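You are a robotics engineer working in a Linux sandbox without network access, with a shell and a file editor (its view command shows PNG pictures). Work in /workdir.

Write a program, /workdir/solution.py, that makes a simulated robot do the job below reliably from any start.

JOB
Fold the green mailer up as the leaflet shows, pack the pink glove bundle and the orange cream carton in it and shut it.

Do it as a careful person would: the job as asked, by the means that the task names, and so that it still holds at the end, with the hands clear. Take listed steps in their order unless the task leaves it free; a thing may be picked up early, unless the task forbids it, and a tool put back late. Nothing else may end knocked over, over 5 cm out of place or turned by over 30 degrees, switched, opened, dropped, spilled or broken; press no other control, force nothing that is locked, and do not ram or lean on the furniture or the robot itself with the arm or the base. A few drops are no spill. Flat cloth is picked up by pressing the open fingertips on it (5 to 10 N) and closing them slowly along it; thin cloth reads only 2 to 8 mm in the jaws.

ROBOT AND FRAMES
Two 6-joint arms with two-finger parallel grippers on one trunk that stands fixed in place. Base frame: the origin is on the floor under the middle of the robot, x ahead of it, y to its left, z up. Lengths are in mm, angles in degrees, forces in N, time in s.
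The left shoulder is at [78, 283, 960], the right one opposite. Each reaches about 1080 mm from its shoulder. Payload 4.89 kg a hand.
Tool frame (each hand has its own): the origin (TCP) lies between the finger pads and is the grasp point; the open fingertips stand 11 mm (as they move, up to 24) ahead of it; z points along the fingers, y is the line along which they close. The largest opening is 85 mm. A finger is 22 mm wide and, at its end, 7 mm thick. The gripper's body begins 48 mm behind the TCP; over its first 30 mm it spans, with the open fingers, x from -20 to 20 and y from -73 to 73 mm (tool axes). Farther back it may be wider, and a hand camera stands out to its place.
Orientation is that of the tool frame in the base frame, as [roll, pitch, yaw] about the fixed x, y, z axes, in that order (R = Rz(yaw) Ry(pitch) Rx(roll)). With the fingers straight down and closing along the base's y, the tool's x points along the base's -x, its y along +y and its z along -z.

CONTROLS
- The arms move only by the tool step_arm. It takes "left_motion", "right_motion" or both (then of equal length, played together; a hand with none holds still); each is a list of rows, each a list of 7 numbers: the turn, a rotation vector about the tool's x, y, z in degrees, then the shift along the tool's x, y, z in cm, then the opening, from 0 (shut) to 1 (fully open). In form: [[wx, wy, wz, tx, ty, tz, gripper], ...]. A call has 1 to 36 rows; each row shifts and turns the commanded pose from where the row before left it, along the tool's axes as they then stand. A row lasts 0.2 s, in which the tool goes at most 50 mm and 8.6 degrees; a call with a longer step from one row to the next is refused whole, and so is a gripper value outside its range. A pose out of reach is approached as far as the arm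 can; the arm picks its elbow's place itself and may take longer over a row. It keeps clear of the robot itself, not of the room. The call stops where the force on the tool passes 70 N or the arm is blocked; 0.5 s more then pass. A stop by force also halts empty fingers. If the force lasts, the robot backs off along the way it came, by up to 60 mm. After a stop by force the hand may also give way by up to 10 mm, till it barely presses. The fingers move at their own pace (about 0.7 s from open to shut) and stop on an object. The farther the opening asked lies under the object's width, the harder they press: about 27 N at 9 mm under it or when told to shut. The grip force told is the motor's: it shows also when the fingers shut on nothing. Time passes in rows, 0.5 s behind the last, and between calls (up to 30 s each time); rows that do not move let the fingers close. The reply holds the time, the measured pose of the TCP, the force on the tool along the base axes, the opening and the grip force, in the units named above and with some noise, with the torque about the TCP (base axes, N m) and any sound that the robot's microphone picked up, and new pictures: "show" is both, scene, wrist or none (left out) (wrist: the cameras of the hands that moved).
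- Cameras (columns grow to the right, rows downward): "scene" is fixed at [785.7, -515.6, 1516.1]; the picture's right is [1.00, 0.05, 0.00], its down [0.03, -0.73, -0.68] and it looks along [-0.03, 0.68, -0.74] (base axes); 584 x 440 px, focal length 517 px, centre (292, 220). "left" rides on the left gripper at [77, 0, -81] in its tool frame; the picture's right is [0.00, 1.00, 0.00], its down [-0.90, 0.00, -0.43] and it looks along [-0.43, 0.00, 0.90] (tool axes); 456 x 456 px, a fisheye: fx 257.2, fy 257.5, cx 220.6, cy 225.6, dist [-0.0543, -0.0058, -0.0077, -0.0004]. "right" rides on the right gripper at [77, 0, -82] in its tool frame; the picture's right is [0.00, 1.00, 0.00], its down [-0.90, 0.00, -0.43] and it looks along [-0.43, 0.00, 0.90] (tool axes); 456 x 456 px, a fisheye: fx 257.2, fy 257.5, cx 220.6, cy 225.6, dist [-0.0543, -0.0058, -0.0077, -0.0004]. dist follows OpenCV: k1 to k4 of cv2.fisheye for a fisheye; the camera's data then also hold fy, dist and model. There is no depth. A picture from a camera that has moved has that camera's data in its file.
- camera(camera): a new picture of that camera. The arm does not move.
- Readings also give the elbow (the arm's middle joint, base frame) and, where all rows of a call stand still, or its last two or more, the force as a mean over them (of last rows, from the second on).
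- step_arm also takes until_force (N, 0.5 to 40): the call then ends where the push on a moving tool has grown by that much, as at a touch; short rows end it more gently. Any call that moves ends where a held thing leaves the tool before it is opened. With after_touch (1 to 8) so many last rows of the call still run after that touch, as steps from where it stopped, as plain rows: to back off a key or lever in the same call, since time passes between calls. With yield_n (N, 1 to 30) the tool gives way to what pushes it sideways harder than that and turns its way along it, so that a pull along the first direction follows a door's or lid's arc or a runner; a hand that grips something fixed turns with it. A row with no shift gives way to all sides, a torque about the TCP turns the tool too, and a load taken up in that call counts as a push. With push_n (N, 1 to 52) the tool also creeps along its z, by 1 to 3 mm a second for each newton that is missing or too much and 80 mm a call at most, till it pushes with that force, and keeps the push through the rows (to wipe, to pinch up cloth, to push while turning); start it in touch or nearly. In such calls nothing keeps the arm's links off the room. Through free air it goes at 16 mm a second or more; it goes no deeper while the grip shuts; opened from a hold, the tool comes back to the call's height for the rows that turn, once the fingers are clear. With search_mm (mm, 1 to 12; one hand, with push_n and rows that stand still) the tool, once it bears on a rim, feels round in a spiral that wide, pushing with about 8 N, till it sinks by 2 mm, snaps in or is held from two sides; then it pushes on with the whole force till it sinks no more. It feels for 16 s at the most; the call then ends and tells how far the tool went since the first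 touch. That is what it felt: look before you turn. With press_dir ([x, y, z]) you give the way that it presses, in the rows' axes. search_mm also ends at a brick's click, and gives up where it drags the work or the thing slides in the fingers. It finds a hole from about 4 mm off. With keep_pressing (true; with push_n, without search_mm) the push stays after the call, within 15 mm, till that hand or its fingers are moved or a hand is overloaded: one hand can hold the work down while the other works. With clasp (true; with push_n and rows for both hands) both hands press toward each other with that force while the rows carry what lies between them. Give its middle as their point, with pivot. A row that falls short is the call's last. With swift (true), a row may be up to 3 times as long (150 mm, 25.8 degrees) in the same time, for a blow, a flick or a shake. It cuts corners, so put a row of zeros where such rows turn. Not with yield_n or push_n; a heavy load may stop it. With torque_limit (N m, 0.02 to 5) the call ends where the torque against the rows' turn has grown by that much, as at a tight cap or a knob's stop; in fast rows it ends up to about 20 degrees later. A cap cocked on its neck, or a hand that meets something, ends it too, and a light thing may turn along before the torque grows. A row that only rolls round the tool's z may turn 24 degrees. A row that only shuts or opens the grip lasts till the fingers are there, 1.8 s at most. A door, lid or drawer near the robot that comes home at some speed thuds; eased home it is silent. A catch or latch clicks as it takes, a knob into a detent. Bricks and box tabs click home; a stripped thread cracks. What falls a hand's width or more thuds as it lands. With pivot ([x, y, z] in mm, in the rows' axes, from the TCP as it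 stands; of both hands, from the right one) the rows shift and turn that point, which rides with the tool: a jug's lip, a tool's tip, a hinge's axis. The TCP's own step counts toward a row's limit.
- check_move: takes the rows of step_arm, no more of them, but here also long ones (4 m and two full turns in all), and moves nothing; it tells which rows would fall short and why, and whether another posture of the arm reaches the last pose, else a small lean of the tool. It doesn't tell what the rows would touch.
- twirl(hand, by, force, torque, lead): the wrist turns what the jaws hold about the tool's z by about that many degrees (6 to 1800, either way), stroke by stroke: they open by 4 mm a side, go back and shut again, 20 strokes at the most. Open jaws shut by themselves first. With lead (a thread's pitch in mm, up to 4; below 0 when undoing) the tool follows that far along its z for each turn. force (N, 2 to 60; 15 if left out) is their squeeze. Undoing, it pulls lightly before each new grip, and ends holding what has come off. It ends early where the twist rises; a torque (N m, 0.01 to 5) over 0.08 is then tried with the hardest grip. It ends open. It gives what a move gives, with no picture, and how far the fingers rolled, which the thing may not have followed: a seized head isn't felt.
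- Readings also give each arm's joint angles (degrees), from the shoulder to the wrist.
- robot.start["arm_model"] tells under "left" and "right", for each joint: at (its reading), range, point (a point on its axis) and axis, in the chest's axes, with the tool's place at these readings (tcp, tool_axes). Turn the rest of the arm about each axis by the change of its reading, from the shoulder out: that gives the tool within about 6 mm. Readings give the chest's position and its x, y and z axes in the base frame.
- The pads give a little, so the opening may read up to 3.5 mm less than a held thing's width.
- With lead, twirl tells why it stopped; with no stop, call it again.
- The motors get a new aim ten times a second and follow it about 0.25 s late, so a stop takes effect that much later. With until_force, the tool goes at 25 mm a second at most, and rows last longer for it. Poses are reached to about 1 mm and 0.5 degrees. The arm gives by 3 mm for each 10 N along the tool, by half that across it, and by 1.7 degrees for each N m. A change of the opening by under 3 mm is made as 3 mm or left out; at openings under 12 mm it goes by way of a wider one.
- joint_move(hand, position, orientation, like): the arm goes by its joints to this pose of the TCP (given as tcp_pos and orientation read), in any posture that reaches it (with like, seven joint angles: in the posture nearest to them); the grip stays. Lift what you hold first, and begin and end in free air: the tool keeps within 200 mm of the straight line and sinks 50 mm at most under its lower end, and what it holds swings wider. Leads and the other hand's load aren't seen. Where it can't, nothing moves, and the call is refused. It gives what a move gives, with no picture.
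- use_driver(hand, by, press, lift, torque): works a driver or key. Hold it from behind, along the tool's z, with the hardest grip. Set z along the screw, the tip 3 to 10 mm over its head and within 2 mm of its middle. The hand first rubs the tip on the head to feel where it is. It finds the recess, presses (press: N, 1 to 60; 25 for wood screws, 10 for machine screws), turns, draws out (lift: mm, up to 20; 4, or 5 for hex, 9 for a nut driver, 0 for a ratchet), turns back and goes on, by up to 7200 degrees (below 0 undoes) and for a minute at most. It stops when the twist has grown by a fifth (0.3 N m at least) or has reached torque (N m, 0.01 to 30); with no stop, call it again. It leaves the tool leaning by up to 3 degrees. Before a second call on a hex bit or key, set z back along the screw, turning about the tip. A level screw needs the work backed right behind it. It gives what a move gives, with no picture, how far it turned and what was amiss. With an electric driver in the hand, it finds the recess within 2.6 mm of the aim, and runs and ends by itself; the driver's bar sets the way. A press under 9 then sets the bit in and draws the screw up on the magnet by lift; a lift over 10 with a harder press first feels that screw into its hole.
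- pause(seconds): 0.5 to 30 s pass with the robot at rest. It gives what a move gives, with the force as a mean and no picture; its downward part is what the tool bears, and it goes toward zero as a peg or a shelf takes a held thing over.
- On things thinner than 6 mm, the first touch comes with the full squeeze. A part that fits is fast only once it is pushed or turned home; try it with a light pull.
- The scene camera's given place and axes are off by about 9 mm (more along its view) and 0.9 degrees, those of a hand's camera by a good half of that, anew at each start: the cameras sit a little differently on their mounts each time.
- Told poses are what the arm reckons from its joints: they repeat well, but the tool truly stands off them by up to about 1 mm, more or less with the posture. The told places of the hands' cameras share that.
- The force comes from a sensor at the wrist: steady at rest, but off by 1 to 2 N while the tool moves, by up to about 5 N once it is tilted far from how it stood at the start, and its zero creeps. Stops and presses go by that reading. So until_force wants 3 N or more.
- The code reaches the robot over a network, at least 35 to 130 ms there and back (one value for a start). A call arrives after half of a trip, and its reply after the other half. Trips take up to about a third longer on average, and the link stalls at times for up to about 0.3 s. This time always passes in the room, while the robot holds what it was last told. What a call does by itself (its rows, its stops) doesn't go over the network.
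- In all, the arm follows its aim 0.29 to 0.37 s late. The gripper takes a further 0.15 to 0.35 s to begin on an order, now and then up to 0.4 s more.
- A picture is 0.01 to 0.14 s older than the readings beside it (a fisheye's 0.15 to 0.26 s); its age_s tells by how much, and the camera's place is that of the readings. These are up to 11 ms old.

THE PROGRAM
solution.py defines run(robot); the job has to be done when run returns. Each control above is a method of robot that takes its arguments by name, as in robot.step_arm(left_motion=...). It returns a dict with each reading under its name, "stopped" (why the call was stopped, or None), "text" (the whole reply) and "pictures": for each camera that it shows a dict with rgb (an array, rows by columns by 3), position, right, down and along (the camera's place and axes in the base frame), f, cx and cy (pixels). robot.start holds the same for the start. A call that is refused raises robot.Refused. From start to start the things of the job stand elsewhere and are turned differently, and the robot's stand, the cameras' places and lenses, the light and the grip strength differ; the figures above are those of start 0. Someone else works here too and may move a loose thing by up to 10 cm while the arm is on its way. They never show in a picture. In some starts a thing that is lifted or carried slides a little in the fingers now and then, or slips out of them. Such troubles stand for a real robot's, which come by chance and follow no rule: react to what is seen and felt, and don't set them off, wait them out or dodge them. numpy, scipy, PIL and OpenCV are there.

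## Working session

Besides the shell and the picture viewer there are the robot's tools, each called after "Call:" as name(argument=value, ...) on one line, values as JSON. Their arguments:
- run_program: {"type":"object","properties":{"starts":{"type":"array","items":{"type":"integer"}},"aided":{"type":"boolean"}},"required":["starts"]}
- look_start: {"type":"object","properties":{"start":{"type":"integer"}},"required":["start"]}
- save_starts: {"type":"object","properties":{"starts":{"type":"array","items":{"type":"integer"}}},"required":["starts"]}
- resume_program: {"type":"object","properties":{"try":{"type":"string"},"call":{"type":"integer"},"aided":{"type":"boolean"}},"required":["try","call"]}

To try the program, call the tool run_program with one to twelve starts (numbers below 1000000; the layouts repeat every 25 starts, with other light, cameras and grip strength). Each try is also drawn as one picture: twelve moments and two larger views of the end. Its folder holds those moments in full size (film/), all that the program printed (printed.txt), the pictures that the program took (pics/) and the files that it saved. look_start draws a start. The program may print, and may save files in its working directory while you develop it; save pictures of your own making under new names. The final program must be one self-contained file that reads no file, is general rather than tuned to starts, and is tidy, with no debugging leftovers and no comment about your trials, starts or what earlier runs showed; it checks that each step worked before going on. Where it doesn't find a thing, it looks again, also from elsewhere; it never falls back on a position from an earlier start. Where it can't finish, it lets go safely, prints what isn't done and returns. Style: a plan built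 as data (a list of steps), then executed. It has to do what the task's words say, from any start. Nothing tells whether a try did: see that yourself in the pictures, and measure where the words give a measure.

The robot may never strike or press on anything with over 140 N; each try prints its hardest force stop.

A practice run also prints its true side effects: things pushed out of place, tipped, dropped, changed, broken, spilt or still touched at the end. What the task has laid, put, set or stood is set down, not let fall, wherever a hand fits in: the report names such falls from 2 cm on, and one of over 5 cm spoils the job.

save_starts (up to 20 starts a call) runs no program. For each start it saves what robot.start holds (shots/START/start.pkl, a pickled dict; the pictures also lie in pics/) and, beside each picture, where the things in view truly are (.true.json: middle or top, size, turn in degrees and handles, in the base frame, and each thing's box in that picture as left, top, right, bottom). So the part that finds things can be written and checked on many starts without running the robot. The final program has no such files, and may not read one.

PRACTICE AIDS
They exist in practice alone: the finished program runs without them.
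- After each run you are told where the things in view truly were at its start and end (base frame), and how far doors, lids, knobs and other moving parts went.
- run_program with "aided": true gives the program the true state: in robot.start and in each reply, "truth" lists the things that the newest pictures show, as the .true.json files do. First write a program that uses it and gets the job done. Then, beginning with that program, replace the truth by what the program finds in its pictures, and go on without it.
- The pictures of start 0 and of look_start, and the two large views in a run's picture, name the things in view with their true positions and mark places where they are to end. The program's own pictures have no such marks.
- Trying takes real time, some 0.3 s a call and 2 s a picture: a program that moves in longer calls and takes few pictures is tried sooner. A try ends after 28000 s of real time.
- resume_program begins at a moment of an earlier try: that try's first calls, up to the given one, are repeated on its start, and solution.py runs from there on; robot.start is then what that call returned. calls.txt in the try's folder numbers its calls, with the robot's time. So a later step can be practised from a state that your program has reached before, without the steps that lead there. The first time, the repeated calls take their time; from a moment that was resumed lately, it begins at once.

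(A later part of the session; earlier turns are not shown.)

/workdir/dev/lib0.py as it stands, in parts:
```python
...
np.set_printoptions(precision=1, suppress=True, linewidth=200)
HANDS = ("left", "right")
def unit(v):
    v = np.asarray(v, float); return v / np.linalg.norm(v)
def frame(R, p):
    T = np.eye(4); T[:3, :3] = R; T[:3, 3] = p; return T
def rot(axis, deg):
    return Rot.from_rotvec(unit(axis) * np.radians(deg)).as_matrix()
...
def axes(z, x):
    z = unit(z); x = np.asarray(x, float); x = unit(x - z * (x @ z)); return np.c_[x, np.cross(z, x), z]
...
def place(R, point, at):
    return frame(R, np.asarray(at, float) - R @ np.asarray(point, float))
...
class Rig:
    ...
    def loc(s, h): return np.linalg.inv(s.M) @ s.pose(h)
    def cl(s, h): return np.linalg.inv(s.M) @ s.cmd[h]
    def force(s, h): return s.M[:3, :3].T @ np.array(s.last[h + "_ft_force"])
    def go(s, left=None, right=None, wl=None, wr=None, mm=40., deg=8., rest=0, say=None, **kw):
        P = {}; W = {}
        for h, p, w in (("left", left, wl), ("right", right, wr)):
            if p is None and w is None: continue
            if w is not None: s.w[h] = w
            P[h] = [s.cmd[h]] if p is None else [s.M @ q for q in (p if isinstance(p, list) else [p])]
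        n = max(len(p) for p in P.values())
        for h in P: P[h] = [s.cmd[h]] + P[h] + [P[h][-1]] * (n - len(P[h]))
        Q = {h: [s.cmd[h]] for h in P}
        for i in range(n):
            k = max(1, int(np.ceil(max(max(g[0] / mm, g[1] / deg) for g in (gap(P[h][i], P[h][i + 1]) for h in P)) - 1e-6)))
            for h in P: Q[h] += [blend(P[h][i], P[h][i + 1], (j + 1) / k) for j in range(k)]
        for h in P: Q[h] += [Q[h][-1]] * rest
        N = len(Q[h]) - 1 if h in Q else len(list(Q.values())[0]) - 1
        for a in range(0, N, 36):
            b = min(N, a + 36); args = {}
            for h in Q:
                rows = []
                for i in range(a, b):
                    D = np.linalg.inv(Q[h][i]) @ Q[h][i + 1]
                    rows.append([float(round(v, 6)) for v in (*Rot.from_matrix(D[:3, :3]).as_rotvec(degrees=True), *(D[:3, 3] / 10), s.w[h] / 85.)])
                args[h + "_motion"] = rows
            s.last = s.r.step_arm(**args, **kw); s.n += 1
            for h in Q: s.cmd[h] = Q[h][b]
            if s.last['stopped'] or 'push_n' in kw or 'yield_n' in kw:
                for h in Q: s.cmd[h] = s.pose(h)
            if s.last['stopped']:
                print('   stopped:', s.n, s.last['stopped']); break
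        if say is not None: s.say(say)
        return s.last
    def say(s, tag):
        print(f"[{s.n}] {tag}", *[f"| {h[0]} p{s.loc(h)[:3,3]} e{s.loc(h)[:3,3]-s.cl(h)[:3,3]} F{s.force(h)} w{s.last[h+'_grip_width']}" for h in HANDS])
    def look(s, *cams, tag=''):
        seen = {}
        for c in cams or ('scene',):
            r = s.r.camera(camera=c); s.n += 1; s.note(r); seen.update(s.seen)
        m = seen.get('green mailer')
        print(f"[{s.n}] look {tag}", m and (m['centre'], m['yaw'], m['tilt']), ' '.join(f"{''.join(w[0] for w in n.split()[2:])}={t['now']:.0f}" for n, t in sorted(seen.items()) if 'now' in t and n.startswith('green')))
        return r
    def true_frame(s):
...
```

Call:
run_program(starts=[19], aided=true)

```text
start 19: the program ran to its end; ended at 21 s after 17 calls; force stops 0; side effects: none; picture: runs/003_start19/film.png
truly, at the start (base frame, mm): green mailer middle [672.0, 123.0, 731.0], turned -43.0 degrees; pink glove bundle middle [915.0, -111.0, 743.0], turned -45.0 degrees; green mailer inside top [675.0, 126.0, 733.0], turned -43.0 degrees; orange cream carton middle [1014.0, -12.0, 743.0], turned -45.0 degrees; green mailer left lid wing middle [719.0, 319.0, 731.0], turned to 0.0 degrees (shut 90.0, open 0.0); green mailer left back ear middle [651.0, 262.0, 731.0], turned to 0.0 degrees (shut 90.0, open 0.0); green mailer left inner wall middle [534.0, 253.0, 731.0], turned to 0.0 degrees (shut 90.0, open 0.0); green mailer left wall top middle [559.0, 230.0, 731.0], turned to 0.0 degrees (shut 90.0, open 0.0); green mailer lid middle [792.0, 250.0, 731.0], turned to -0.0 degrees (shut 90.0, open 0.0); green mailer left outer wall middle [585.0, 206.0, 731.0], turned to -0.0 degrees (shut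 90.0, open 0.0); green mailer back wall middle [732.0, 187.0, 731.0], turned to -0.0 degrees (shut 90.0, open 0.0); green mailer tuck flap middle [848.0, 310.0, 731.0], turned to -0.0 degrees (shut 90.0, open 0.0); green mailer left front ear middle [532.0, 136.0, 731.0], turned to -0.0 degrees (shut 90.0, open 0.0); stock card middle [959.0, -479.0, 851.0], turned -131.0 degrees; green mailer right lid wing middle [865.0, 181.0, 731.0], turned to 0.0 degrees (shut 90.0, open 0.0); green mailer right back ear middle [811.0, 111.0, 731.0], turned to 0.0 degrees (shut 90.0, open 0.0)
truly, at the end (base frame, mm): green mailer middle [672.0, 123.0, 731.0], turned -43.0 degrees; pink glove bundle middle [915.0, -111.0, 743.0], turned -45.0 degrees; green mailer inside top [675.0, 126.0, 733.0], turned -43.0 degrees; orange cream carton middle [1014.0, -12.0, 743.0], turned -45.0 degrees; green mailer right front ear middle [692.0, -15.0, 731.0], turned to -0.0 degrees (shut 90.0, open 0.0); green mailer front wall middle [612.0, 60.0, 731.0], turned to 0.0 degrees (shut 90.0, open 0.0); green mailer left outer wall middle [585.0, 206.0, 731.0], turned to -0.0 degrees (shut 90.0, open 0.0); green mailer left wall top middle [559.0, 230.0, 731.0], turned to 0.0 degrees (shut 90.0, open 0.0); green mailer left front ear middle [532.0, 136.0, 731.0], turned to -0.0 degrees (shut 90.0, open 0.0); green mailer right outer wall middle [759.0, 41.0, 731.0], turned to -0.0 degrees (shut 90.0, open 0.0); green mailer left inner wall middle [534.0, 253.0, 731.0], turned to 0.0 degrees (shut 90.0, open 0.0); green mailer right wall top middle [784.0, 17.0, 731.0], turned to 0.0 degrees (shut 90.0, open 0.0); green mailer left back ear middle [651.0, 262.0, 731.0], turned to 0.0 degrees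 (shut 90.0, open 0.0); green mailer right inner wall middle [809.0, -7.0, 731.0], turned to 0.0 degrees (shut 90.0, open 0.0); green mailer right back ear middle [811.0, 111.0, 731.0], turned to 0.0 degrees (shut 90.0, open 0.0); green mailer back wall middle [732.0, 187.0, 731.0], turned to -0.0 degrees (shut 90.0, open 0.0)
truly, parts that move: green mailer left lid wing turns from 90 (shut) to 0 (open) degrees: 0 at the start, 0 to 0 on the way, 0 at the end; green mailer left back ear turns from 90 (shut) to 0 (open) degrees: 0 at the start, 0 to 0 on the way, 0 at the end; green mailer left inner wall turns from 90 (shut) to 0 (open) degrees: 0 at the start, 0 to 0 on the way, 0 at the end; green mailer left wall top turns from 90 (shut) to 0 (open) degrees: 0 at the start, 0 to 0 on the way, 0 at the end; green mailer lid turns from 90 (shut) to 0 (open) degrees: -0 at the start, -0 to -0 on the way, -0 at the end; green mailer left outer wall turns from 90 (shut) to 0 (open) degrees: -0 at the start, -0 to -0 on the way, -0 at the end; green mailer back wall turns from 90 (shut) to 0 (open) degrees: -0 at the start, -0 to -0 on the way, -0 at the end; green mailer tuck flap turns from 90 (shut) to 0 (open) degrees: -0 at the start, -0 to -0 on the way, -0 at the end
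2 | r p[-311.8 -285.5  273.6] e[0.1 0.2 0.1] F[-0.1 -0.2  0. ] w85.2
[4] look  ([672.0, 123.0, 731.0], -43.0, 0) bw=-0 fw=0 lbe=0 lfe=-0 liw=0 llw=0 low=-0 lwt=0 l=-0 rbe=0 rfe=-0 row=-0
[5] view | l p[-50.   60.1  60.2] e[0.  0.1 0.2] F[ 0.2  0.5 -0.2] w85.2 | r p[-312.  -285.8  273.5] e[-0.2 -0.1  0. ] F[-0.1 -0.2 -0.1] w85.2
[6] look  ([672.0, 123.0, 731.0], -43.0, 0) bw=-0 fw=0 lbe=0 lfe=-0 liw=0 llw=0 low=-0 lwt=0 rbe=0 rfe=-0 row=-0 rwt=0
[7] view | l p[200.   81.   70.6] e[0.  1.  0.6] F[-0.3 -0.3 -0.2] w85.2 | r p[-311.6 -285.5  273.6] e[0.2 0.2 0.1] F[-0.1 -0.2 -0.1] w85.2
[8] look  ([672.0, 123.0, 731.0], -43.0, 0) bw=-0 lbe=0 lfe=-0 liw=0 llw=0 low=-0 lwt=0 l=-0 rbe=0 rlw=0 row=-0 tf=-0
[9] view | l p[ 99.7 100.4  60.2] e[-0.3  0.4  0.2] F[0.4 0.2 0.5] w85.2 | r p[-312.  -285.6  273.6] e[-0.1  0.1  0.1] F[0.1 0.1 0.2] w85.2
[10] look  ([672.0, 123.0, 731.0], -43.0, 0) bw=-0 fw=0 lbe=0 lfe=-0 liw=0 llw=0 low=-0 lwt=0 l=-0 rbe=0 rlw=0 tf=-0
[11] a | l p[-34.4 126.5 184.6] e[ 15.6  -3.5 -15.4] F[ 0.8 -0.7  2.5] w85.2 | r p[-72.8 -61.7 171.3] e[-22.8 -21.7  11.3] F[ 0.3 -0.4 -0.3] w0.0
[13] look  ([672.0, 123.0, 731.0], -43.0, 0) bw=-0 fw=0 lbe=0 lfe=-0 liw=0 low=-0 lwt=0 rbe=0 rfe=-0 riw=0 row=-0 rwt=0
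[14] b | l p[-34.6 126.3 184.6] e[ 15.4  -3.7 -15.4] F[ 0.5 -0.6  2.4] w85.2 | r p[-72.8 -61.7 171.2] e[-22.8 -21.7  11.2] F[ 0.4  0.3 -0.2] w0.0
[15] look  ([672.0, 123.0, 731.0], -43.0, 0) bw=-0 fw=0 lbe=0 lfe=-0 liw=0 low=-0 lwt=0 rbe=0 rfe=-0 riw=0 row=-0 rwt=0
[16] c | l p[-34.6 126.3 184.6] e[ 15.4  -3.7 -15.4] F[ 0.5 -0.6  2.6] w85.2 | r p[-72.7 -61.8 170.8] e[-22.7 -21.8  10.8] F[0.1 0.1 0.1] w85.2
[17] look  ([672.0, 123.0, 731.0], -43.0, 0) bw=-0 fw=0 lbe=0 lfe=-0 liw=0 low=-0 lwt=0 rbe=0 rfe=-0 riw=0 row=-0 rwt=0
t: 20.9
left_tcp_pos: [556.3, 184.8, 914.6]
left_orientation: [134.4, -72.1, 16.4]
left_ft_force: [0.8, 0.0, 2.6]
left_moment: [0.09, 0.36, -0.12]
left_grip_width: 85.2
left_grasp_force: 0.1
left_joint angles: [-3.9, 45.1, 0.0, 141.1, 261.3, 56.4, -175.4]
left_elbow: [361.0, 433.0, 1260.0]
right_tcp_pos: [666.8, 27.9, 900.8]
right_orientation: [179.9, 0.0, -55.4]
right_ft_force: [0.0, 0.2, 0.1]
right_moment: [-0.05, 0.0, 0.0]
right_grip_width: 85.2
right_grasp_force: 0.1
right_joint angles: [26.2, 40.5, 0.0, 70.4, 110.8, 90.0, -98.4]
right_elbow: [305.0, -292.1, 1283.0]
right joints allow a turn about the tool's z of: [270.0, -70.0]
chest position: [-0.0, 0.0, 960.0]
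chest axes: [[1.0, 0.0, 0.0], [0.0, 1.0, 0.0], [0.0, 0.0, 1.0]]
```

```bash
cd /workdir; ls -R runs/003_start19; head -c 1500 runs/003_start19/printed.txt; cut -c1-300 runs/003_start19/calls.txt
cat > dev/mont.py <<'E'
import sys,glob
from PIL import Image,ImageDraw
# usage: mont.py out cols scale [crop l,t,r,b|-] files...
out,cols,sc,crop=sys.argv[1],int(sys.argv[2]),float(sys.argv[3]),sys.argv[4]
ims=[]
for f in sys.argv[5:]:
    im=Image.open(f).convert('RGB')
    if crop!='-' and im.size[0]!=im.size[1]: im=im.crop(tuple(map(int,crop.split(','))));k=sc
    else: k=sc if crop=='-' else 1
    im=im.resize((int(im.size[0]*k),int(im.size[1]*k)),Image.LANCZOS)
    ImageDraw.Draw(im).text((2,2),f.split('/')[-1],fill=(255,255,0)); ims.append(im)
w=max(i.size[0] for i in ims);h=max(i.size[1] for i in ims)
M=Image.new('RGB',(w*min(cols,len(ims)),h*((len(ims)+cols-1)//cols)))
for i,im in enumerate(ims): M.paste(im,(w*(i%cols),h*(i//cols)))
M.save(out)
E
python3 dev/mont.py tmp/a.png 3 1 - runs/003_start19/pics/*left.png
```

```text
runs/003_start19:
calls.txt
film
film.png
pics
printed.txt
solution.py

runs/003_start19/film:
00_0s.png
01_0s.png
02_5s.png
03_5s.png
04_14s.png
05_14s.png
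06_14s.png
07_14s.png
08_21s.png
09_21s.png
10_21s.png
11_21s.png

runs/003_start19/pics:
000_left.json
000_left.png
000_right.json
000_right.png
000_scene.json
000_scene.png
002_left.json
002_left.png
004_left.json
004_left.png
007_left.json
007_left.png
009_left.json
009_left.png
011_left.json
011_left.png
014_left.json
014_left.png
015_scene.json
015_scene.png
017_left.json
017_left.png
020_left.json
020_left.png
<class 'list'> [{'name': 'green mailer', 'centre': [672.0, 123.0, 731.0], 'size': [176.0, 113.0, 3.0], 'yaw': -43.0, 'tilt': 0, 'foot_top_z': [730.0, 733.0]}, {'name': 'pink glove bundle', 'centre': [915.0, -111.0, 743.0], 'size': [52.0, 100.0, 18.0], 'yaw': -45.0, 'tilt': 0, 'foot_top_z': [734.0, 752.0]}, {'name'
frame [671.8 123.2 730. ] 46.60443542638368
[1] view | l p[ 79.8  40.4 200.2] e[-0.2  0.4  0.2] F[-0.1  0.4 -0.1] w85.2 | r p[-312.  -285.8  273.5] e[-0.2 -0.1  0. ] F[-0.1  0.1 -0.1] w85.2
[2] look  ([672.0, 123.0, 731.0], -43.0, 0) bw=-0 fw=0 lbe=0 lfe=-0 liw=0 llw=0 low=-0 lwt=0 l=-0 rbe=0 rlw=0 row=-0
[3] view | l p[  0.2 150.3  60.6] e[0.2 0.3 0.6] F[ 0.5 -0.1  0.2] w85.2 | r p[-311.8 -285.5  273.6] e[0.1 0.2 0.1] F[-0.1 -0.2  0. ] w85.2
[4] look  ([672.0, 123.0, 731.0], -43.0, 0) bw=-0 fw=0 lbe=0 lfe=-0 liw=0 llw=0 low=-0 lwt=0 l=-0 rbe=0 rfe=-0 row=-0
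[5] view | l p[-50.   60.1  60.2] e[0.  0.1 0.2] F[ 0.2  0.5 -0.2] w85.2 | r p[-312.  -285.8  273.5] e[-0.2 -0.1  0. ] F[-0.1 -0.2 -0.1] w85.2
[6] look  ([672.0, 123.0, 731.0], -43.0, 0) bw=-0 fw=0 lbe=0 lfe=-0 liw=0 llw=0 low=-0 lwt=0 rbe=0 rfe=-0 row=-0 rwt=0
[7] view | l p[200.   81.   70.6] e[0.  1.  0.6] F[-0.3 -0.3 -0.2] w85.2 | r p[-311.6 -285.5  273.6] e[0.2 0.2 0.1] F[-0.1 -0.2 -0.1] w85.2
[8] look  ([672.0, 123.0, 731.0], -43.0, 0) bw=-0 lbe=0 lfe=-0 liw=0 llw=0 low=-0 lwt=0 l=-0 rbe=0 rlw=0 row=-0 tf=-0
[9] view | l p[ 99.7 100.4  60.2] e[-0.3  0.4  0.2] F[0.4 0.2 0.5] w85.2 | r p[-312.  -285.6  273.61 2.1 s step_arm
2 2.2 s camera
3 3.9 s step_arm
4 4.0 s camera
5 5.5 s step_arm
6 5.5 s camera
7 7.7 s step_arm
8 7.8 s camera
9 9.2 s step_arm
10 9.3 s camera
11 14.2 s step_arm
12 14.3 s camera
13 14.4 s camera
14 17.6 s step_arm
15 17.7 s camera
16 20.9 s step_arm
17 21.0 s camera
```

View /workdir/tmp/a.png

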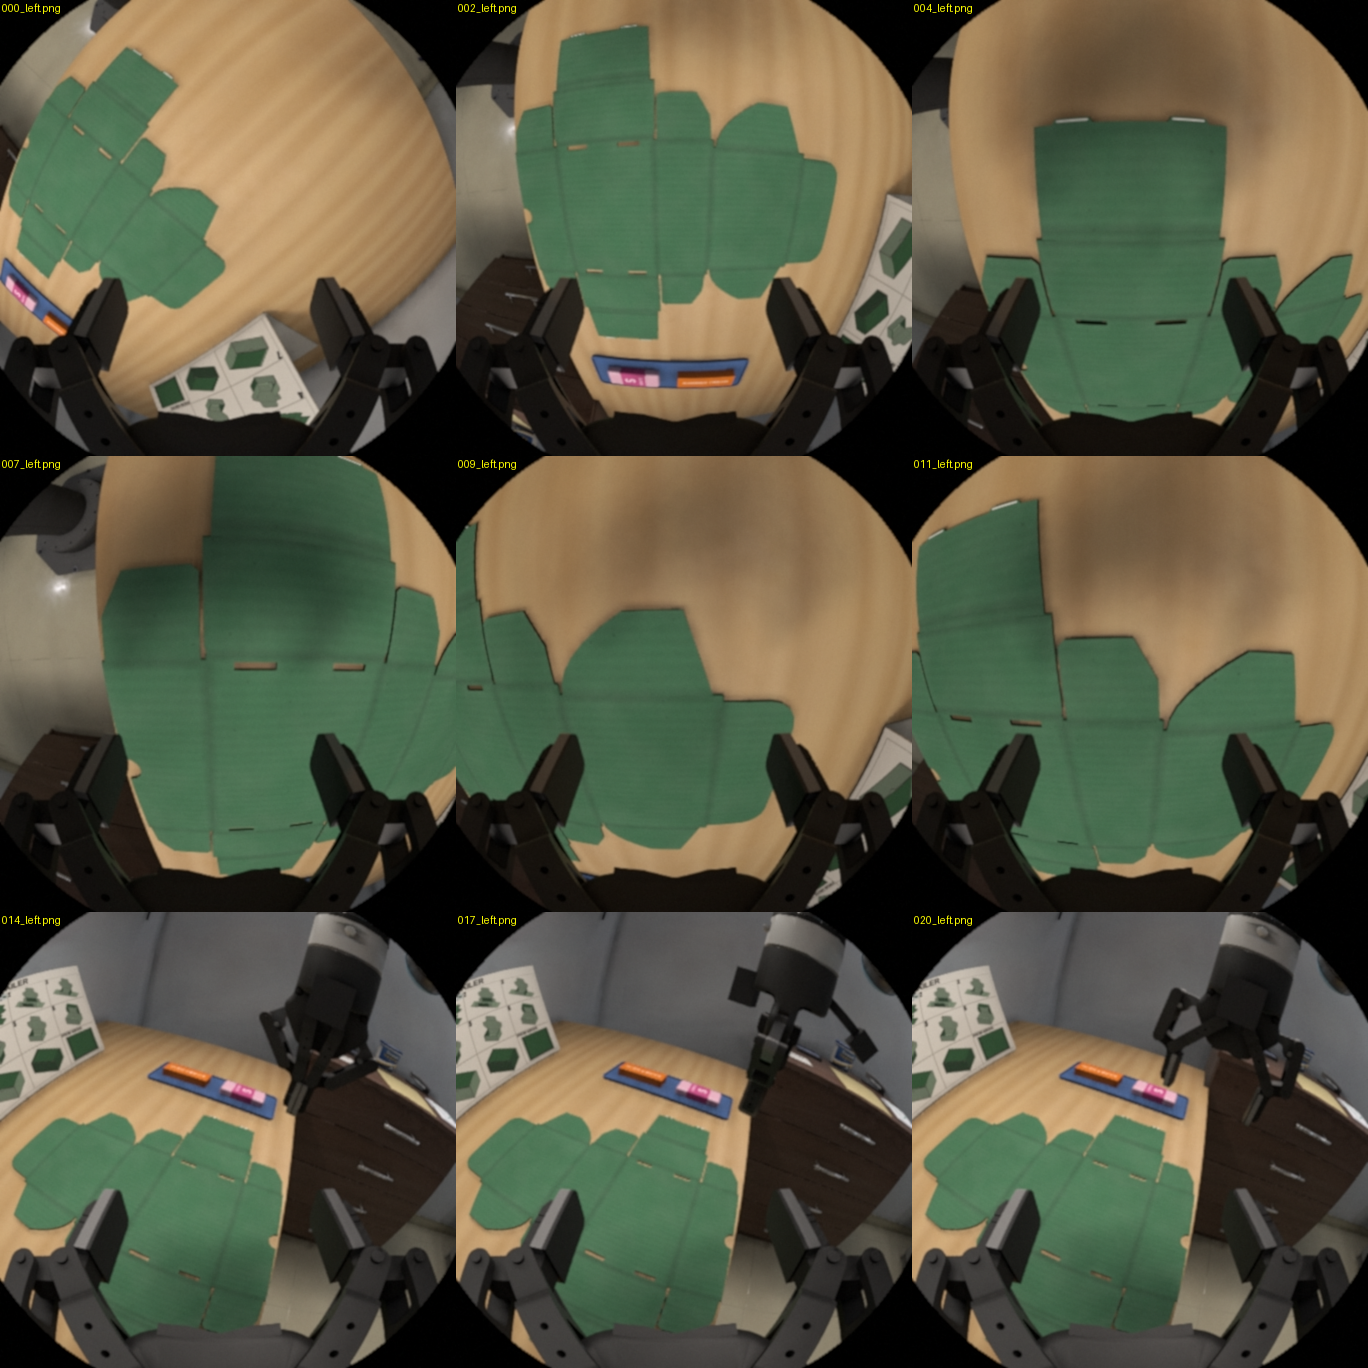

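View /workdir/runs/003_start19/film.png

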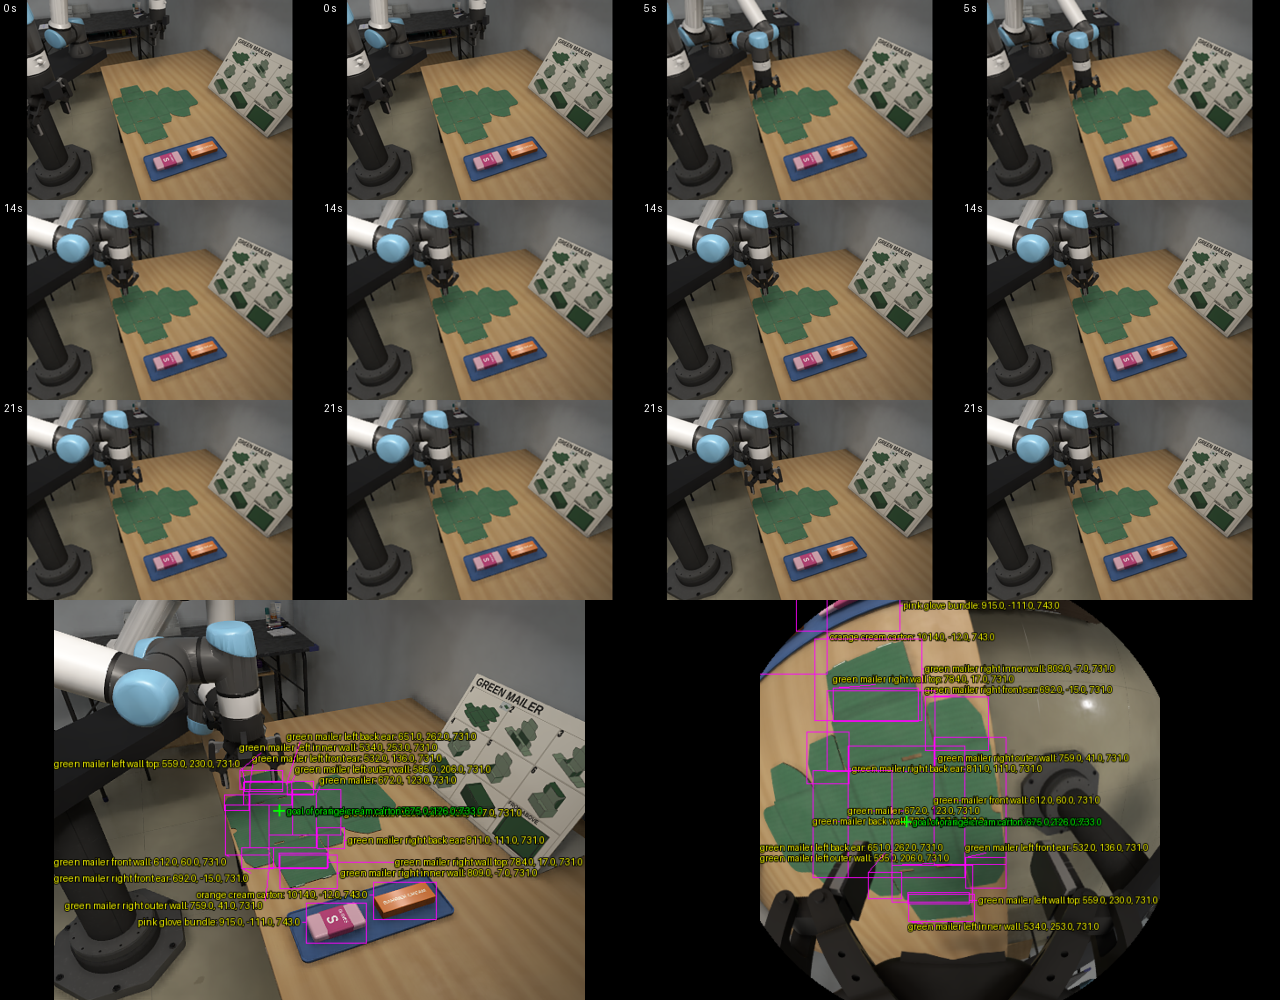

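```bash
cd /workdir; cat > dev/cam.py <<'E'
import numpy as np, json, cv2
from PIL import Image
def load(p):
    c=json.load(open(p+'.json')); c={k:(np.array(v) if isinstance(v,list) else v) for k,v in c.items()}; c['rgb']=np.array(Image.open(p+'.png').convert('RGB')); return c
def project(c,P):
    d=np.asarray(P,float)-c['position']; x,y,z=d@c['right'],d@c['down'],d@c['along']
    if 'dist' not in c: return np.stack([c['cx']+c['f']*x/z,c['cy']+c['f']*y/z],-1)
    r=np.hypot(x,y)+1e-9; t=np.arctan2(r,z); k=c['dist']; td=t*(1+k[0]*t**2+k[1]*t**4+k[2]*t**6+k[3]*t**8)
    return np.stack([c['cx']+c['f']*td*x/r,c['cy']+c['fy']*td*y/r],-1)
def rect(c,M,x0,x1,y0,y1,z,k,grid=10):
    X,Y=np.meshgrid(np.arange(x0,x1,1/k),np.arange(y1,y0,-1/k)); P=np.stack([X,Y,X*0+z],-1)@M[:3,:3].T+M[:3,3]
    uv=project(c,P).astype(np.float32)-0.5; im=cv2.remap(c['rgb'],uv[...,0],uv[...,1],cv2.INTER_CUBIC)
    if grid:
        for x in range(int(np.ceil(x0/grid))*grid,x1,grid):
            for y in range(int(np.ceil(y0/grid))*grid,y1,grid):
                cv2.circle(im,(int((x-x0)*k),int((y1-y)*k)),1 if (x%50==0 or y%50==0) else 0,(255,0,0) if (x%50==0 or y%50==0) else (255,255,255),-1)
                if x%50==0 and y%50==0: cv2.putText(im,f'{x},{y}',(int((x-x0)*k)+2,int((y1-y)*k)-2),0,0.35,(255,255,0))
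    return im
E
python3 - <<'E'
import sys; sys.path.insert(0,'dev')
from cam import *; from lib0 import *
M=frame(rot((0,0,1),46.6),(671.8,123.2,730))
a=rect(load('runs/003_start19/pics/007_left'),M,-135,75,-25,145,2.7,3.5)
b=rect(load('runs/003_start19/pics/009_left'),M,90,300,-25,145,2.7,3.5)
c=rect(load('runs/003_start19/pics/004_left'),M,-105,105,65,235,2.7,3.5)
d=rect(load('runs/003_start19/pics/011_left'),M,0,210,25,195,2.7,3.5)
Image.fromarray(np.vstack([np.hstack([a,b]),np.hstack([c,d])])).save('tmp/a.png')
E
```

```text
(no output)
```

View /workdir/tmp/a.png

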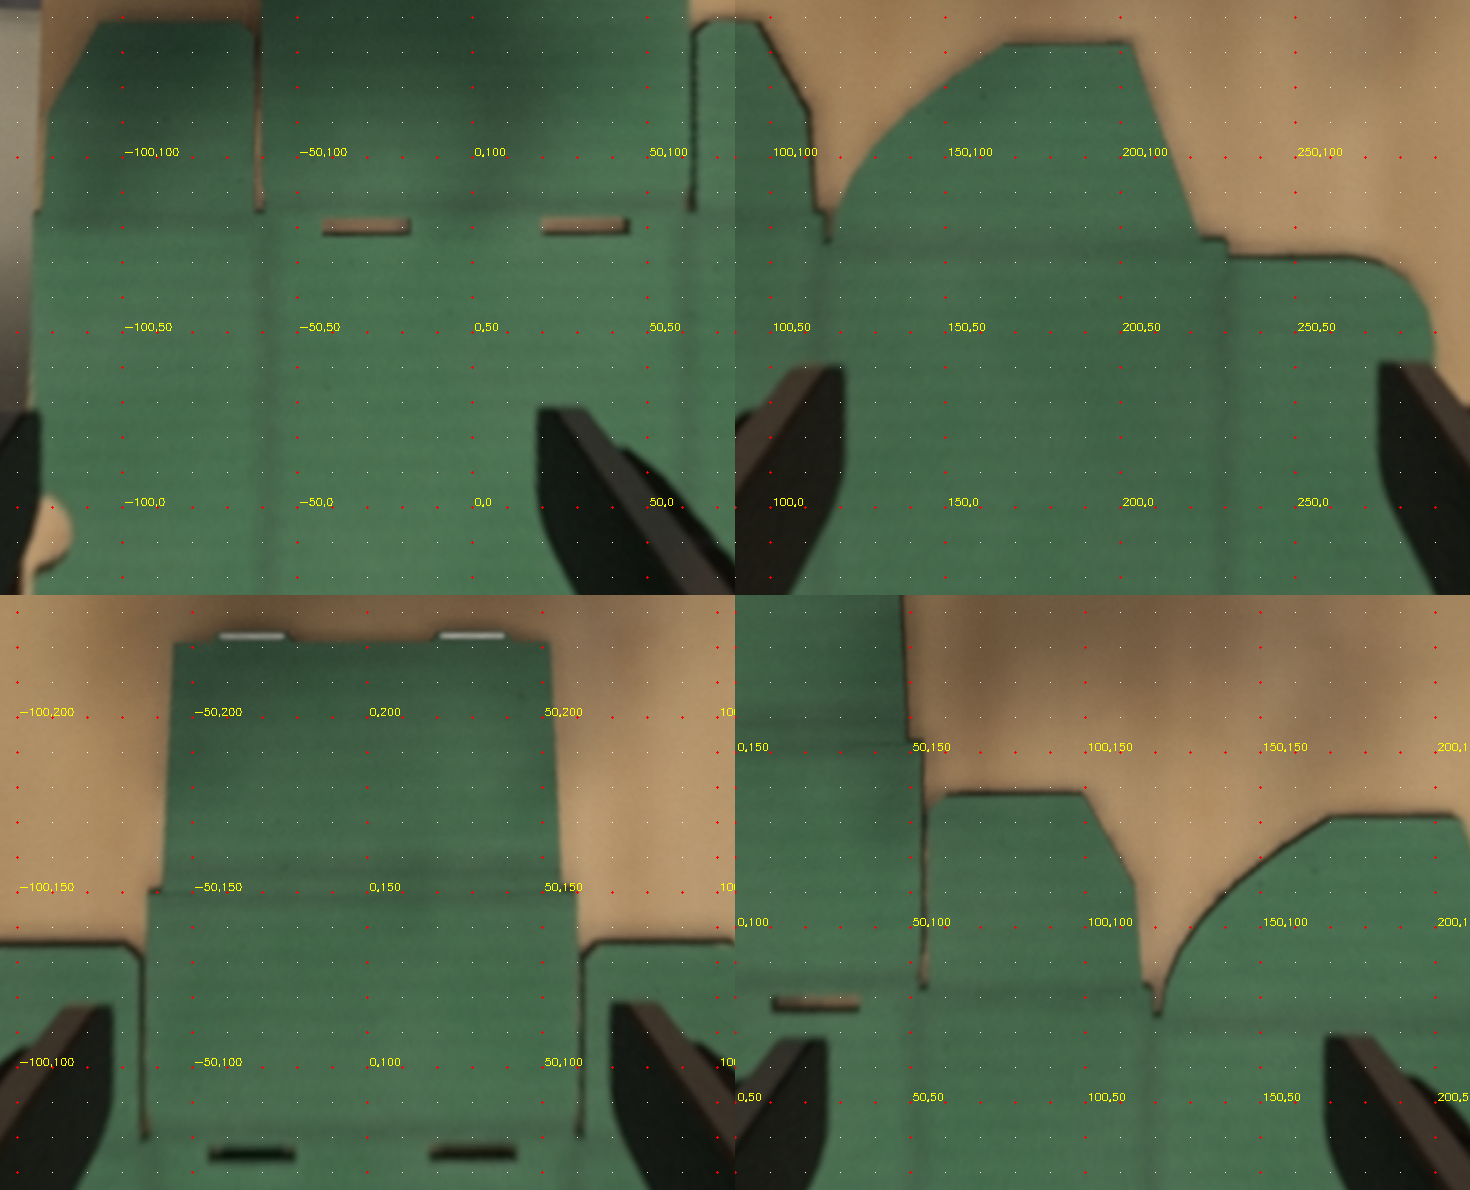

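```bash
cd /workdir; cat > dev/e2.py <<'E'
TIP=24.4
def run(robot):
    g = Rig(robot); g.true_frame()
    RL = axes((0,0,-1),(-1,0,0)); RR = axes((0.15,0.25,-1),(0,-1,0))
    L=lambda x,y,z: place(RL,(0,0,TIP),(x,y,z))
    Rr=lambda x,y,z: place(RR,(0,0,TIP),(x,y,z))
    g.go(left=L(-80,152,15), right=Rr(0,-50,25), wl=0, wr=0, say='above')
    g.go(right=Rr(0,-50,-5), until_force=5, mm=2, say='hold touch')
    print(g.last['text'][:200])
    g.go(right=g.cl('right'), rest=4, push_n=15, keep_pressing=True, say='hold')
    g.go(left=L(-80,152,-5), until_force=3, mm=1, say='table')
    g.go(left=g.cl('left'), rest=2, say='rest')
    z0=g.loc('left')[2,3]-TIP
    for dz in (0.3,0.6):
        g.go(left=L(-80,152,z0+dz), rest=2, say=f'up{dz}')
        if g.force('left')[2]<1: break
    z0+=dz
    g.go(left=L(-80,135,z0), until_force=3, mm=0.6, say='edge')
    g.go(left=g.cl('left'), rest=2, say='rest')
    y0=g.loc('left')[1,3]; g.look('right')
    r=y0-7.5-85
    def at(a,pre=0.3):
        t=np.radians(a); d=np.interp(a,[40,70],[0,8])
        if a<=90: return L(-80,85+7.5+r*np.cos(t)+1.35*np.sin(t)-pre, z0+r*np.sin(t)+1.35*(1-np.cos(t))-d)
        return L(-80,85+7.5+(r-8)*np.cos(t)+1.35*np.sin(t), z0+(r-8)*np.sin(t)+1.35*(1-np.cos(t)))
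    g.go(left=[at(a) for a in np.arange(0,20.1,2)], rest=2, say='20'); g.look('right')
    g.go(left=[at(a) for a in np.arange(22,60.1,2)], rest=2, say='60'); g.look('right')
    g.go(left=[at(a) for a in np.arange(63,90.1,3)], rest=2, say='90'); g.look('right')
    g.go(left=L(-80,150,z0+15), rest=2, say='free'); g.look('right')
    robot.pause(seconds=10); g.n+=1; g.look('right')
    g.go(left=[L(-80,125,z0+25)]+[at(a) for a in np.arange(70,130.1,5)], mm=5, rest=2, say='130'); g.look('right')
    g.go(left=[at(90),L(-80,150,z0+30)], mm=10, rest=2, say='free'); g.look('right')
    robot.pause(seconds=10); g.n+=1; g.look('right')
E
cat dev/lib0.py dev/e2.py > solution.py
```

```text
(no output)
```

Call:
run_program(starts=[14], aided=true)

```text
start 14: the program ran to its end; ended at 66 s after 26 calls; force stops 0; side effects: mailer is still touched; picture: runs/004_start14/film.png
truly, at the start (base frame, mm): green mailer middle [692.0, 109.0, 731.0], turned -53.0 degrees; pink glove bundle middle [896.0, -92.0, 743.0], turned -47.0 degrees; green mailer inside top [696.0, 112.0, 733.0], turned -53.0 degrees; orange cream carton middle [998.0, 5.0, 743.0], turned -47.0 degrees; green mailer left back ear middle [697.0, 249.0, 731.0], turned to 0.0 degrees (shut 90.0, open 0.0); green mailer left lid wing middle [773.0, 294.0, 731.0], turned to 0.0 degrees (shut 90.0, open 0.0); green mailer left wall top middle [600.0, 234.0, 731.0], turned to 0.0 degrees (shut 90.0, open 0.0); green mailer left outer wall middle [621.0, 206.0, 731.0], turned to -0.0 degrees (shut 90.0, open 0.0); green mailer left inner wall middle [580.0, 261.0, 731.0], turned to 0.0 degrees (shut 90.0, open 0.0); green mailer back wall middle [763.0, 162.0, 731.0], turned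 to -0.0 degrees (shut 90.0, open 0.0); green mailer lid middle [833.0, 213.0, 731.0], turned to -0.0 degrees (shut 90.0, open 0.0); green mailer tuck flap middle [899.0, 262.0, 731.0], turned to -0.0 degrees (shut 90.0, open 0.0); green mailer left front ear middle [557.0, 146.0, 731.0], turned to -0.0 degrees (shut 90.0, open 0.0); green mailer right lid wing middle [893.0, 133.0, 731.0], turned to 0.0 degrees (shut 90.0, open 0.0); green mailer right back ear middle [827.0, 72.0, 731.0], turned to 0.0 degrees (shut 90.0, open 0.0); green mailer front wall middle [622.0, 57.0, 731.0], turned to 0.0 degrees (shut 90.0, open 0.0)
truly, at the end (base frame, mm): green mailer middle [693.0, 110.0, 731.0], turned -53.0 degrees; pink glove bundle middle [896.0, -92.0, 743.0], turned -47.0 degrees; green mailer inside top [696.0, 112.0, 733.0], turned -53.0 degrees; orange cream carton middle [998.0, 5.0, 743.0], turned -47.0 degrees; green mailer left front ear middle [558.0, 147.0, 732.0], turned to -0.0 degrees (shut 90.0, open 0.0); green mailer right outer wall middle [765.0, 14.0, 732.0], turned to 0.0 degrees (shut 90.0, open 0.0); green mailer left wall top middle [601.0, 234.0, 731.0], turned to 0.0 degrees (shut 90.0, open 0.0); green mailer left outer wall middle [622.0, 206.0, 731.0], turned to -0.0 degrees (shut 90.0, open 0.0); green mailer right wall top middle [785.0, -14.0, 732.0], turned to -0.0 degrees (shut 90.0, open 0.0); green mailer right front ear middle [689.0, -30.0, 731.0], turned to 0.0 degrees (shut 90.0, open 0.0); green mailer left inner wall middle [580.0, 262.0, 731.0], turned to -0.0 degrees (shut 90.0, open 0.0); green mailer front wall middle [623.0, 58.0, 731.0], turned to 0.0 degrees (shut 90.0, open 0.0); green mailer right back ear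 middle [828.0, 73.0, 732.0], turned to 0.0 degrees (shut 90.0, open 0.0); green mailer back wall middle [764.0, 163.0, 731.0], turned to 0.0 degrees (shut 90.0, open 0.0); green mailer right inner wall middle [806.0, -42.0, 732.0], turned to -0.0 degrees (shut 90.0, open 0.0); green mailer left back ear middle [697.0, 250.0, 732.0], turned to 0.0 degrees (shut 90.0, open 0.0)
truly, parts that move: green mailer left back ear turns from 90 (shut) to 0 (open) degrees: 0 at the start, 0 to 0 on the way, 0 at the end; green mailer left lid wing turns from 90 (shut) to 0 (open) degrees: 0 at the start, 0 to 0 on the way, 0 at the end; green mailer left wall top turns from 90 (shut) to 0 (open) degrees: 0 at the start, 0 to 0 on the way, 0 at the end; green mailer left outer wall turns from 90 (shut) to 0 (open) degrees: -0 at the start, -0 to -0 on the way, -0 at the end; green mailer left inner wall turns from 90 (shut) to 0 (open) degrees: 0 at the start, 0 to 0 on the way, -0 at the end; green mailer back wall turns from 90 (shut) to 0 (open) degrees: -0 at the start, -0 to -0 on the way, 0 at the end; green mailer lid turns from 90 (shut) to 0 (open) degrees: -0 at the start, -0 to -0 on the way, -0 at the end; green mailer tuck flap turns from 90 (shut) to 0 (open) degrees: -0 at the start, -0 to -0 on the way, -0 at the end
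7] up0.6 | l p[-79.4 152.2  25.2] e[ 0.6  0.2 -0.2] F[-0.8 -0.4  1. ] w0.0 | r p[ -2.6 -55.9  28.2] e[0.1 0.  0. ] F[-5.5  0.3 15.2] w0.0
   stopped: 8 stopped in row 18 (left hand): the force on the tool changed by as much as was asked; the commanded pose now lies on the row's line, as far along as the tool got
[8] edge | l p[-79.3 142.9  26. ] e[0. 0. 0.] F[-0.6 -0.4  0.5] w0.0 | r p[ -2.5 -55.9  28.2] e[ 0.2 -0.   0. ] F[-5.1  0.4 15.4] w0.0
[9] rest | l p[-79.4 143.   25.8] e[-0.1  0.1 -0.2] F[ 0.6 -0.4  2.1] w0.0 | r p[ -2.5 -55.9  28.2] e[ 0.2 -0.   0. ] F[-5.   0.3 15.1] w0.0
[10] look  ([693.0, 110.0, 731.0], -53.0, 0) bw=0 fw=0 lbe=0 lfe=-0 liw=-0 low=-0 lwt=0 rbe=0 rfe=0 riw=-0 row=0 rwt=-0
[11] 20 | l p[-80.4 140.1  42. ] e[-0.4  0.  -0.7] F[-0.7 -0.2  0.2] w0.0 | r p[ -2.4 -55.8  28.2] e[0.3 0.  0. ] F[-4.9  0.6 15.1] w0.0
[12] look  ([693.0, 110.0, 731.0], -53.0, 0) bw=0 fw=0 lbe=0 lfe=-0 liw=-0 low=-0 lwt=0 rbe=0 rfe=0 riw=-0 row=0 rwt=-0
[13] 60 | l p[-80.5 119.1  63.1] e[-0.5  0.5 -1.3] F[ 0.2 -0.1  1.1] w0.0 | r p[ -2.4 -55.9  28.2] e[ 0.4 -0.   0. ] F[-4.9  0.6 15.2] w0.0
[14] look  ([693.0, 110.0, 731.0], -53.0, 0) bw=0 fw=0 lbe=0 lfe=-0 liw=-0 low=-0 lwt=0 rbe=0 rfe=0 riw=-0 row=0 rwt=-0
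[15] 90 | l p[-79.8  93.8  68.7] e[ 0.2  0.3 -0.5] F[-0.5 -0.3  0.3] w0.0 | r p[ -2.3 -55.8  28.2] e[0.4 0.1 0. ] F[-4.6  0.5 15. ] w0.0
[16] look  ([693.0, 110.0, 731.0], -53.0, 0) bw=0 fw=0 lbe=0 lfe=-0 liw=-0 low=-0 lwt=0 rbe=0 rfe=0 riw=-0 row=0 rwt=-0
[17] free | l p[-80.3 150.2  39.7] e[-0.3  0.2 -0.7] F[-0.5 -1.2  1. ] w0.0 | r p[ -2.3 -55.8  28.2] e[0.4 0.1 0. ] F[-5.7  0.4 15.4] w0.0
[18] look  ([693.0, 110.0, 731.0], -53.0, 0) bw=0 fw=0 lbe=0 lfe=-0 liw=-0 low=-0 lwt=0 rbe=0 rfe=0 riw=-0 row=0 rwt=-0
[20] look  ([693.0, 110.0, 731.0], -53.0, 0) bw=0 fw=0 lbe=0 lfe=-0 liw=-0 low=-0 lwt=0 rbe=0 rfe=0 riw=-0 row=0 rwt=-0
[21] 130 | l p[-80.2  66.1  59.4] e[-0.2 -0.1 -0.7] F[-0.   0.1  0.6] w0.0 | r p[ -2.  -55.8  28.2] e[0.7 0.1 0. ] F[-4.8  0.4 15.2] w0.0
[22] look  ([693.0, 110.0, 731.0], -53.0, 0) bw=0 fw=0 lbe=0 lfe=-0 liw=-0 low=-0 lwt=0 rbe=0 rfe=0 riw=-0 row=0 rwt=-0
[23] free | l p[-80.1 149.4  55. ] e[-0.1 -0.6 -0.4] F[ 0.2 -1.7  0.5] w0.0 | r p[ -2.  -55.8  28.2] e[0.7 0.1 0. ] F[-4.8  0.4 15.3] w0.0
[24] look  ([693.0, 110.0, 731.0], -53.0, 0) bw=0 fw=0 lbe=0 lfe=-0 liw=-0 low=-0 lwt=0 rbe=0 rfe=0 riw=-0 row=0 rwt=-0
[26] look  ([693.0, 110.0, 731.0], -53.0, 0) bw=0 fw=0 lbe=0 lfe=-0 liw=-0 low=-0 lwt=0 rbe=0 rfe=0 riw=-0 row=0 rwt=-0
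```

```bash
cd /workdir; head -c 3300 $(ls -d runs/* | tail -1)/printed.txt
```

```text
frame [692.3 109.2 730. ] 36.53433199390927
[1] above | l p[-80.2 152.3  39.6] e[-0.2  0.3  0.2] F[-0.7 -0.5  1.1] w0.0 | r p[ -3.3 -55.5  47.7] e[ 0.2  0.3 -0.7] F[-0.1  1.1  0.5] w0.0
   stopped: 2 stopped in row 13 (right hand): the force on the tool changed by as much as was asked; the commanded pose now lies on the row's line, as far along as the tool got
[2] hold touch | l p[-80.3 152.   39.7] e[-0.3  0.   0.3] F[-0.4 -0.5  0.9] w0.0 | r p[ -3.3 -56.   28.9] e[0. 0. 0.] F[-0.2  1.2  2.5] w0.0
t: 7.3
left_tcp_pos: [537.3, 183.6, 769.7]
left_orientation: [179.9, 0.0, -143.4]
left_ft_force: [0.0, -0.6, 0.9]
left_moment: [0.09, 0.02, 0.0]
left_grip_width: 0.0
left_grasp_force: 28.9
left_joint 
[3] hold | l p[-80.6 152.1  39.9] e[-0.6  0.1  0.5] F[-0.7 -0.3  0.8] w0.0 | r p[ -2.7 -55.9  28.2] e[0. 0. 0.] F[-5.7  0.4 15.3] w0.0
   stopped: 4 stopped in row 18 (left hand): the force on the tool changed by as much as was asked; the commanded pose now lies on the row's line, as far along as the tool got
[4] table | l p[-81.2 151.8  24.7] e[0. 0. 0.] F[-0.6 -0.6  1.1] w0.0 | r p[ -2.6 -55.9  28.2] e[ 0.1 -0.1  0. ] F[-5.8  0.3 15.2] w0.0
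[5] rest | l p[-81.2 151.8  24.8] e[0.  0.  0.1] F[-0.3 -0.6  1.2] w0.0 | r p[ -2.6 -55.9  28.2] e[0.1 0.  0. ] F[-5.5  0.7 15.3] w0.0
[6] up0.3 | l p[-79.1 152.1  24.9] e[ 0.9  0.1 -0.2] F[-0.9 -0.3  1.3] w0.0 | r p[ -2.6 -55.9  28.2] e[0.1 0.  0. ] F[-5.3  0.4 15.4] w0.0
[7] up0.6 | l p[-79.4 152.2  25.2] e[ 0.6  0.2 -0.2] F[-0.8 -0.4  1. ] w0.0 | r p[ -2.6 -55.9  28.2] e[0.1 0.  0. ] F[-5.5  0.3 15.2] w0.0
   stopped: 8 stopped in row 18 (left hand): the force on the tool changed by as much as was asked; the commanded pose now lies on the row's line, as far along as the tool got
[8] edge | l p[-79.3 142.9  26. ] e[0. 0. 0.] F[-0.6 -0.4  0.5] w0.0 | r p[ -2.5 -55.9  28.2] e[ 0.2 -0.   0. ] F[-5.1  0.4 15.4] w0.0
[9] rest | l p[-79.4 143.   25.8] e[-0.1  0.1 -0.2] F[ 0.6 -0.4  2.1] w0.0 | r p[ -2.5 -55.9  28.2] e[ 0.2 -0.   0. ] F[-5.   0.3 15.1] w0.0
[10] look  ([693.0, 110.0, 731.0], -53.0, 0) bw=0 fw=0 lbe=0 lfe=-0 liw=-0 low=-0 lwt=0 rbe=0 rfe=0 riw=-0 row=0 rwt=-0
[11] 20 | l p[-80.4 140.1  42. ] e[-0.4  0.  -0.7] F[-0.7 -0.2  0.2] w0.0 | r p[ -2.4 -55.8  28.2] e[0.3 0.  0. ] F[-4.9  0.6 15.1] w0.0
[12] look  ([693.0, 110.0, 731.0], -53.0, 0) bw=0 fw=0 lbe=0 lfe=-0 liw=-0 low=-0 lwt=0 rbe=0 rfe=0 riw=-0 row=0 rwt=-0
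[13] 60 | l p[-80.5 119.1  63.1] e[-0.5  0.5 -1.3] F[ 0.2 -0.1  1.1] w0.0 | r p[ -2.4 -55.9  28.2] e[ 0.4 -0.   0. ] F[-4.9  0.6 15.2] w0.0
[14] look  ([693.0, 110.0, 731.0], -53.0, 0) bw=0 fw=0 lbe=0 lfe=-0 liw=-0 low=-0 lwt=0 rbe=0 rfe=0 riw=-0 row=0 rwt=-0
[15] 90 | l p[-79.8  93.8  68.7] e[ 0.2  0.3 -0.5] F[-0.5 -0.3  0.3] w0.0 | r p[ -2.3 -55.8  28.2] e[0.4 0.1 0. ] F[-4.6  0.5 15. ] w0.0
[16] look  ([693.0, 110.0, 731.0], -53.0, 0) bw=0 fw=0 lbe=0 lfe=-0 liw=-0 low=-0 lwt=0 rbe=0 rfe=0 riw=-0 row=0 rwt=-0
[17] free | l p[-80.3 150.2  39.7] e[-0.3  0.2 -0.7] F[-0.5 -1.2  1. ] w0.0 | r p[ -2.3 -55.8  28.2] e[0.4 0.1 0. ] F[-5.7  0.4 15.4] w0.0
[18] look  ([693.0, 110.0, 731.0], -53.0, 0) bw=0 fw=0 lbe=0 lfe=-0 liw=-0 low=-0 lwt=0 rbe=0 rfe=0 riw=-0 row=0 rwt=-0
[20] look  ([693.0, 110.0, 731.0], -53.0, 0) bw=0 fw=0 lbe=0 lfe=-0 liw=-0 low=-0 lwt=0 rbe=0 rfe=0 riw=-0 row=0 rwt=-0
[21] 130 |
```

```bash
cd /workdir; python3 - <<'E'
s=open('dev/lib0.py').read()
s=s.replace('HANDS = ("left", "right")','''HANDS = ("left", "right")
import builtins
def print(*a):
    with open('log.txt','a') as f: builtins.print(*a,file=f)''')
s=s.replace("print('   stopped:', s.n, s.last['stopped'])","print('   stopped:', s.n, s.last['stopped'][:75])")
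s=s.replace('''def say(s, tag):
        print(f"[{s.n}] {tag}", *[f"| {h[0]} p{s.loc(h)[:3,3]} e{s.loc(h)[:3,3]-s.cl(h)[:3,3]} F{s.force(h)} w{s.last[h+'_grip_width']}" for h in HANDS])''','''def say(s, tag, hs=HANDS):
        print(f"[{s.n}] {tag}", *[f"| {h[0]} p{s.loc(h)[:3,3]} e{s.loc(h)[:3,3]-s.cl(h)[:3,3]} F{s.force(h)} w{s.last[h+'_grip_width']}" if h in hs else f"| {h[0]} F{s.force(h)}" for h in HANDS], *[l for l in s.last['text'].split('\\n') if 'sound' in l or 'heard' in l])''')
s=s.replace("s.say(say)","s.say(say, list(P))")
s=s.replace("if 'now' in t and n.startswith('green')))","if 'now' in t and n.startswith('green') and abs(t['now'])>0.6))")
open('dev/lib0.py','w').write(s)
E
cat > dev/e2.py <<'E'
TIP=24.4
def run(robot):
    g = Rig(robot); g.M=frame(rot((0,0,1),36.534),(692.3,109.2,730))
    RL = axes((0,0,-1),(-1,0,0))
    L=lambda x,y,z: place(RL,(0,0,TIP),(x,y,z))
    g.go(left=L(-80,146,2), rest=2, say='back')
    for z in (1,0.6,0.3,0,-0.3,-0.6,-1,-1.5,-1,-0.5,0):
        g.go(left=L(-80,146,z), rest=2, say=f'z{z}')
    z0=0.2
    for y in np.arange(144,138,-0.4):
        g.go(left=L(-80,y,z0), rest=2, say=f'y{y:.1f}')
        if g.force('left')[1]>6: break
    r=y-7.5-85
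    def at(a,pre=0.):
        t=np.radians(a); d=np.interp(a,[40,70],[0,8])
        if a<=90: return L(-80,85+7.5+r*np.cos(t)+1.35*np.sin(t)-pre, z0+r*np.sin(t)+1.35*(1-np.cos(t))-d)
        return L(-80,85+7.5+(r-8)*np.cos(t)+1.35*np.sin(t), z0+(r-8)*np.sin(t)+1.35*(1-np.cos(t)))
    for a in (1,2,4,6,10):
        g.go(left=at(a), mm=1, rest=2, say=f'{a}')
    g.go(left=[at(a) for a in np.arange(12,20.1,2)], rest=2, say='20'); g.look('right')
    if g.things['green mailer left front ear']['now']<5: return
    g.go(left=[at(a) for a in np.arange(22,60.1,2)], rest=2, say='60'); g.look('right')
    g.go(left=[at(a) for a in np.arange(63,90.1,3)], rest=2, say='90'); g.look('right')
    g.go(left=L(-80,150,z0+15), rest=2, say='free'); g.look('right')
    robot.pause(seconds=10); g.n+=1; g.look('right')
    g.go(left=[L(-80,125,z0+25)]+[at(a) for a in np.arange(70,130.1,5)], mm=5, rest=2, say='130'); g.look('right')
    g.go(left=[at(90),L(-80,150,z0+30)], mm=10, rest=2, say='free'); g.look('right')
    robot.pause(seconds=10); g.n+=1; g.look('right')
E
cat dev/lib0.py dev/e2.py > solution.py
```

```text
(no output)
```

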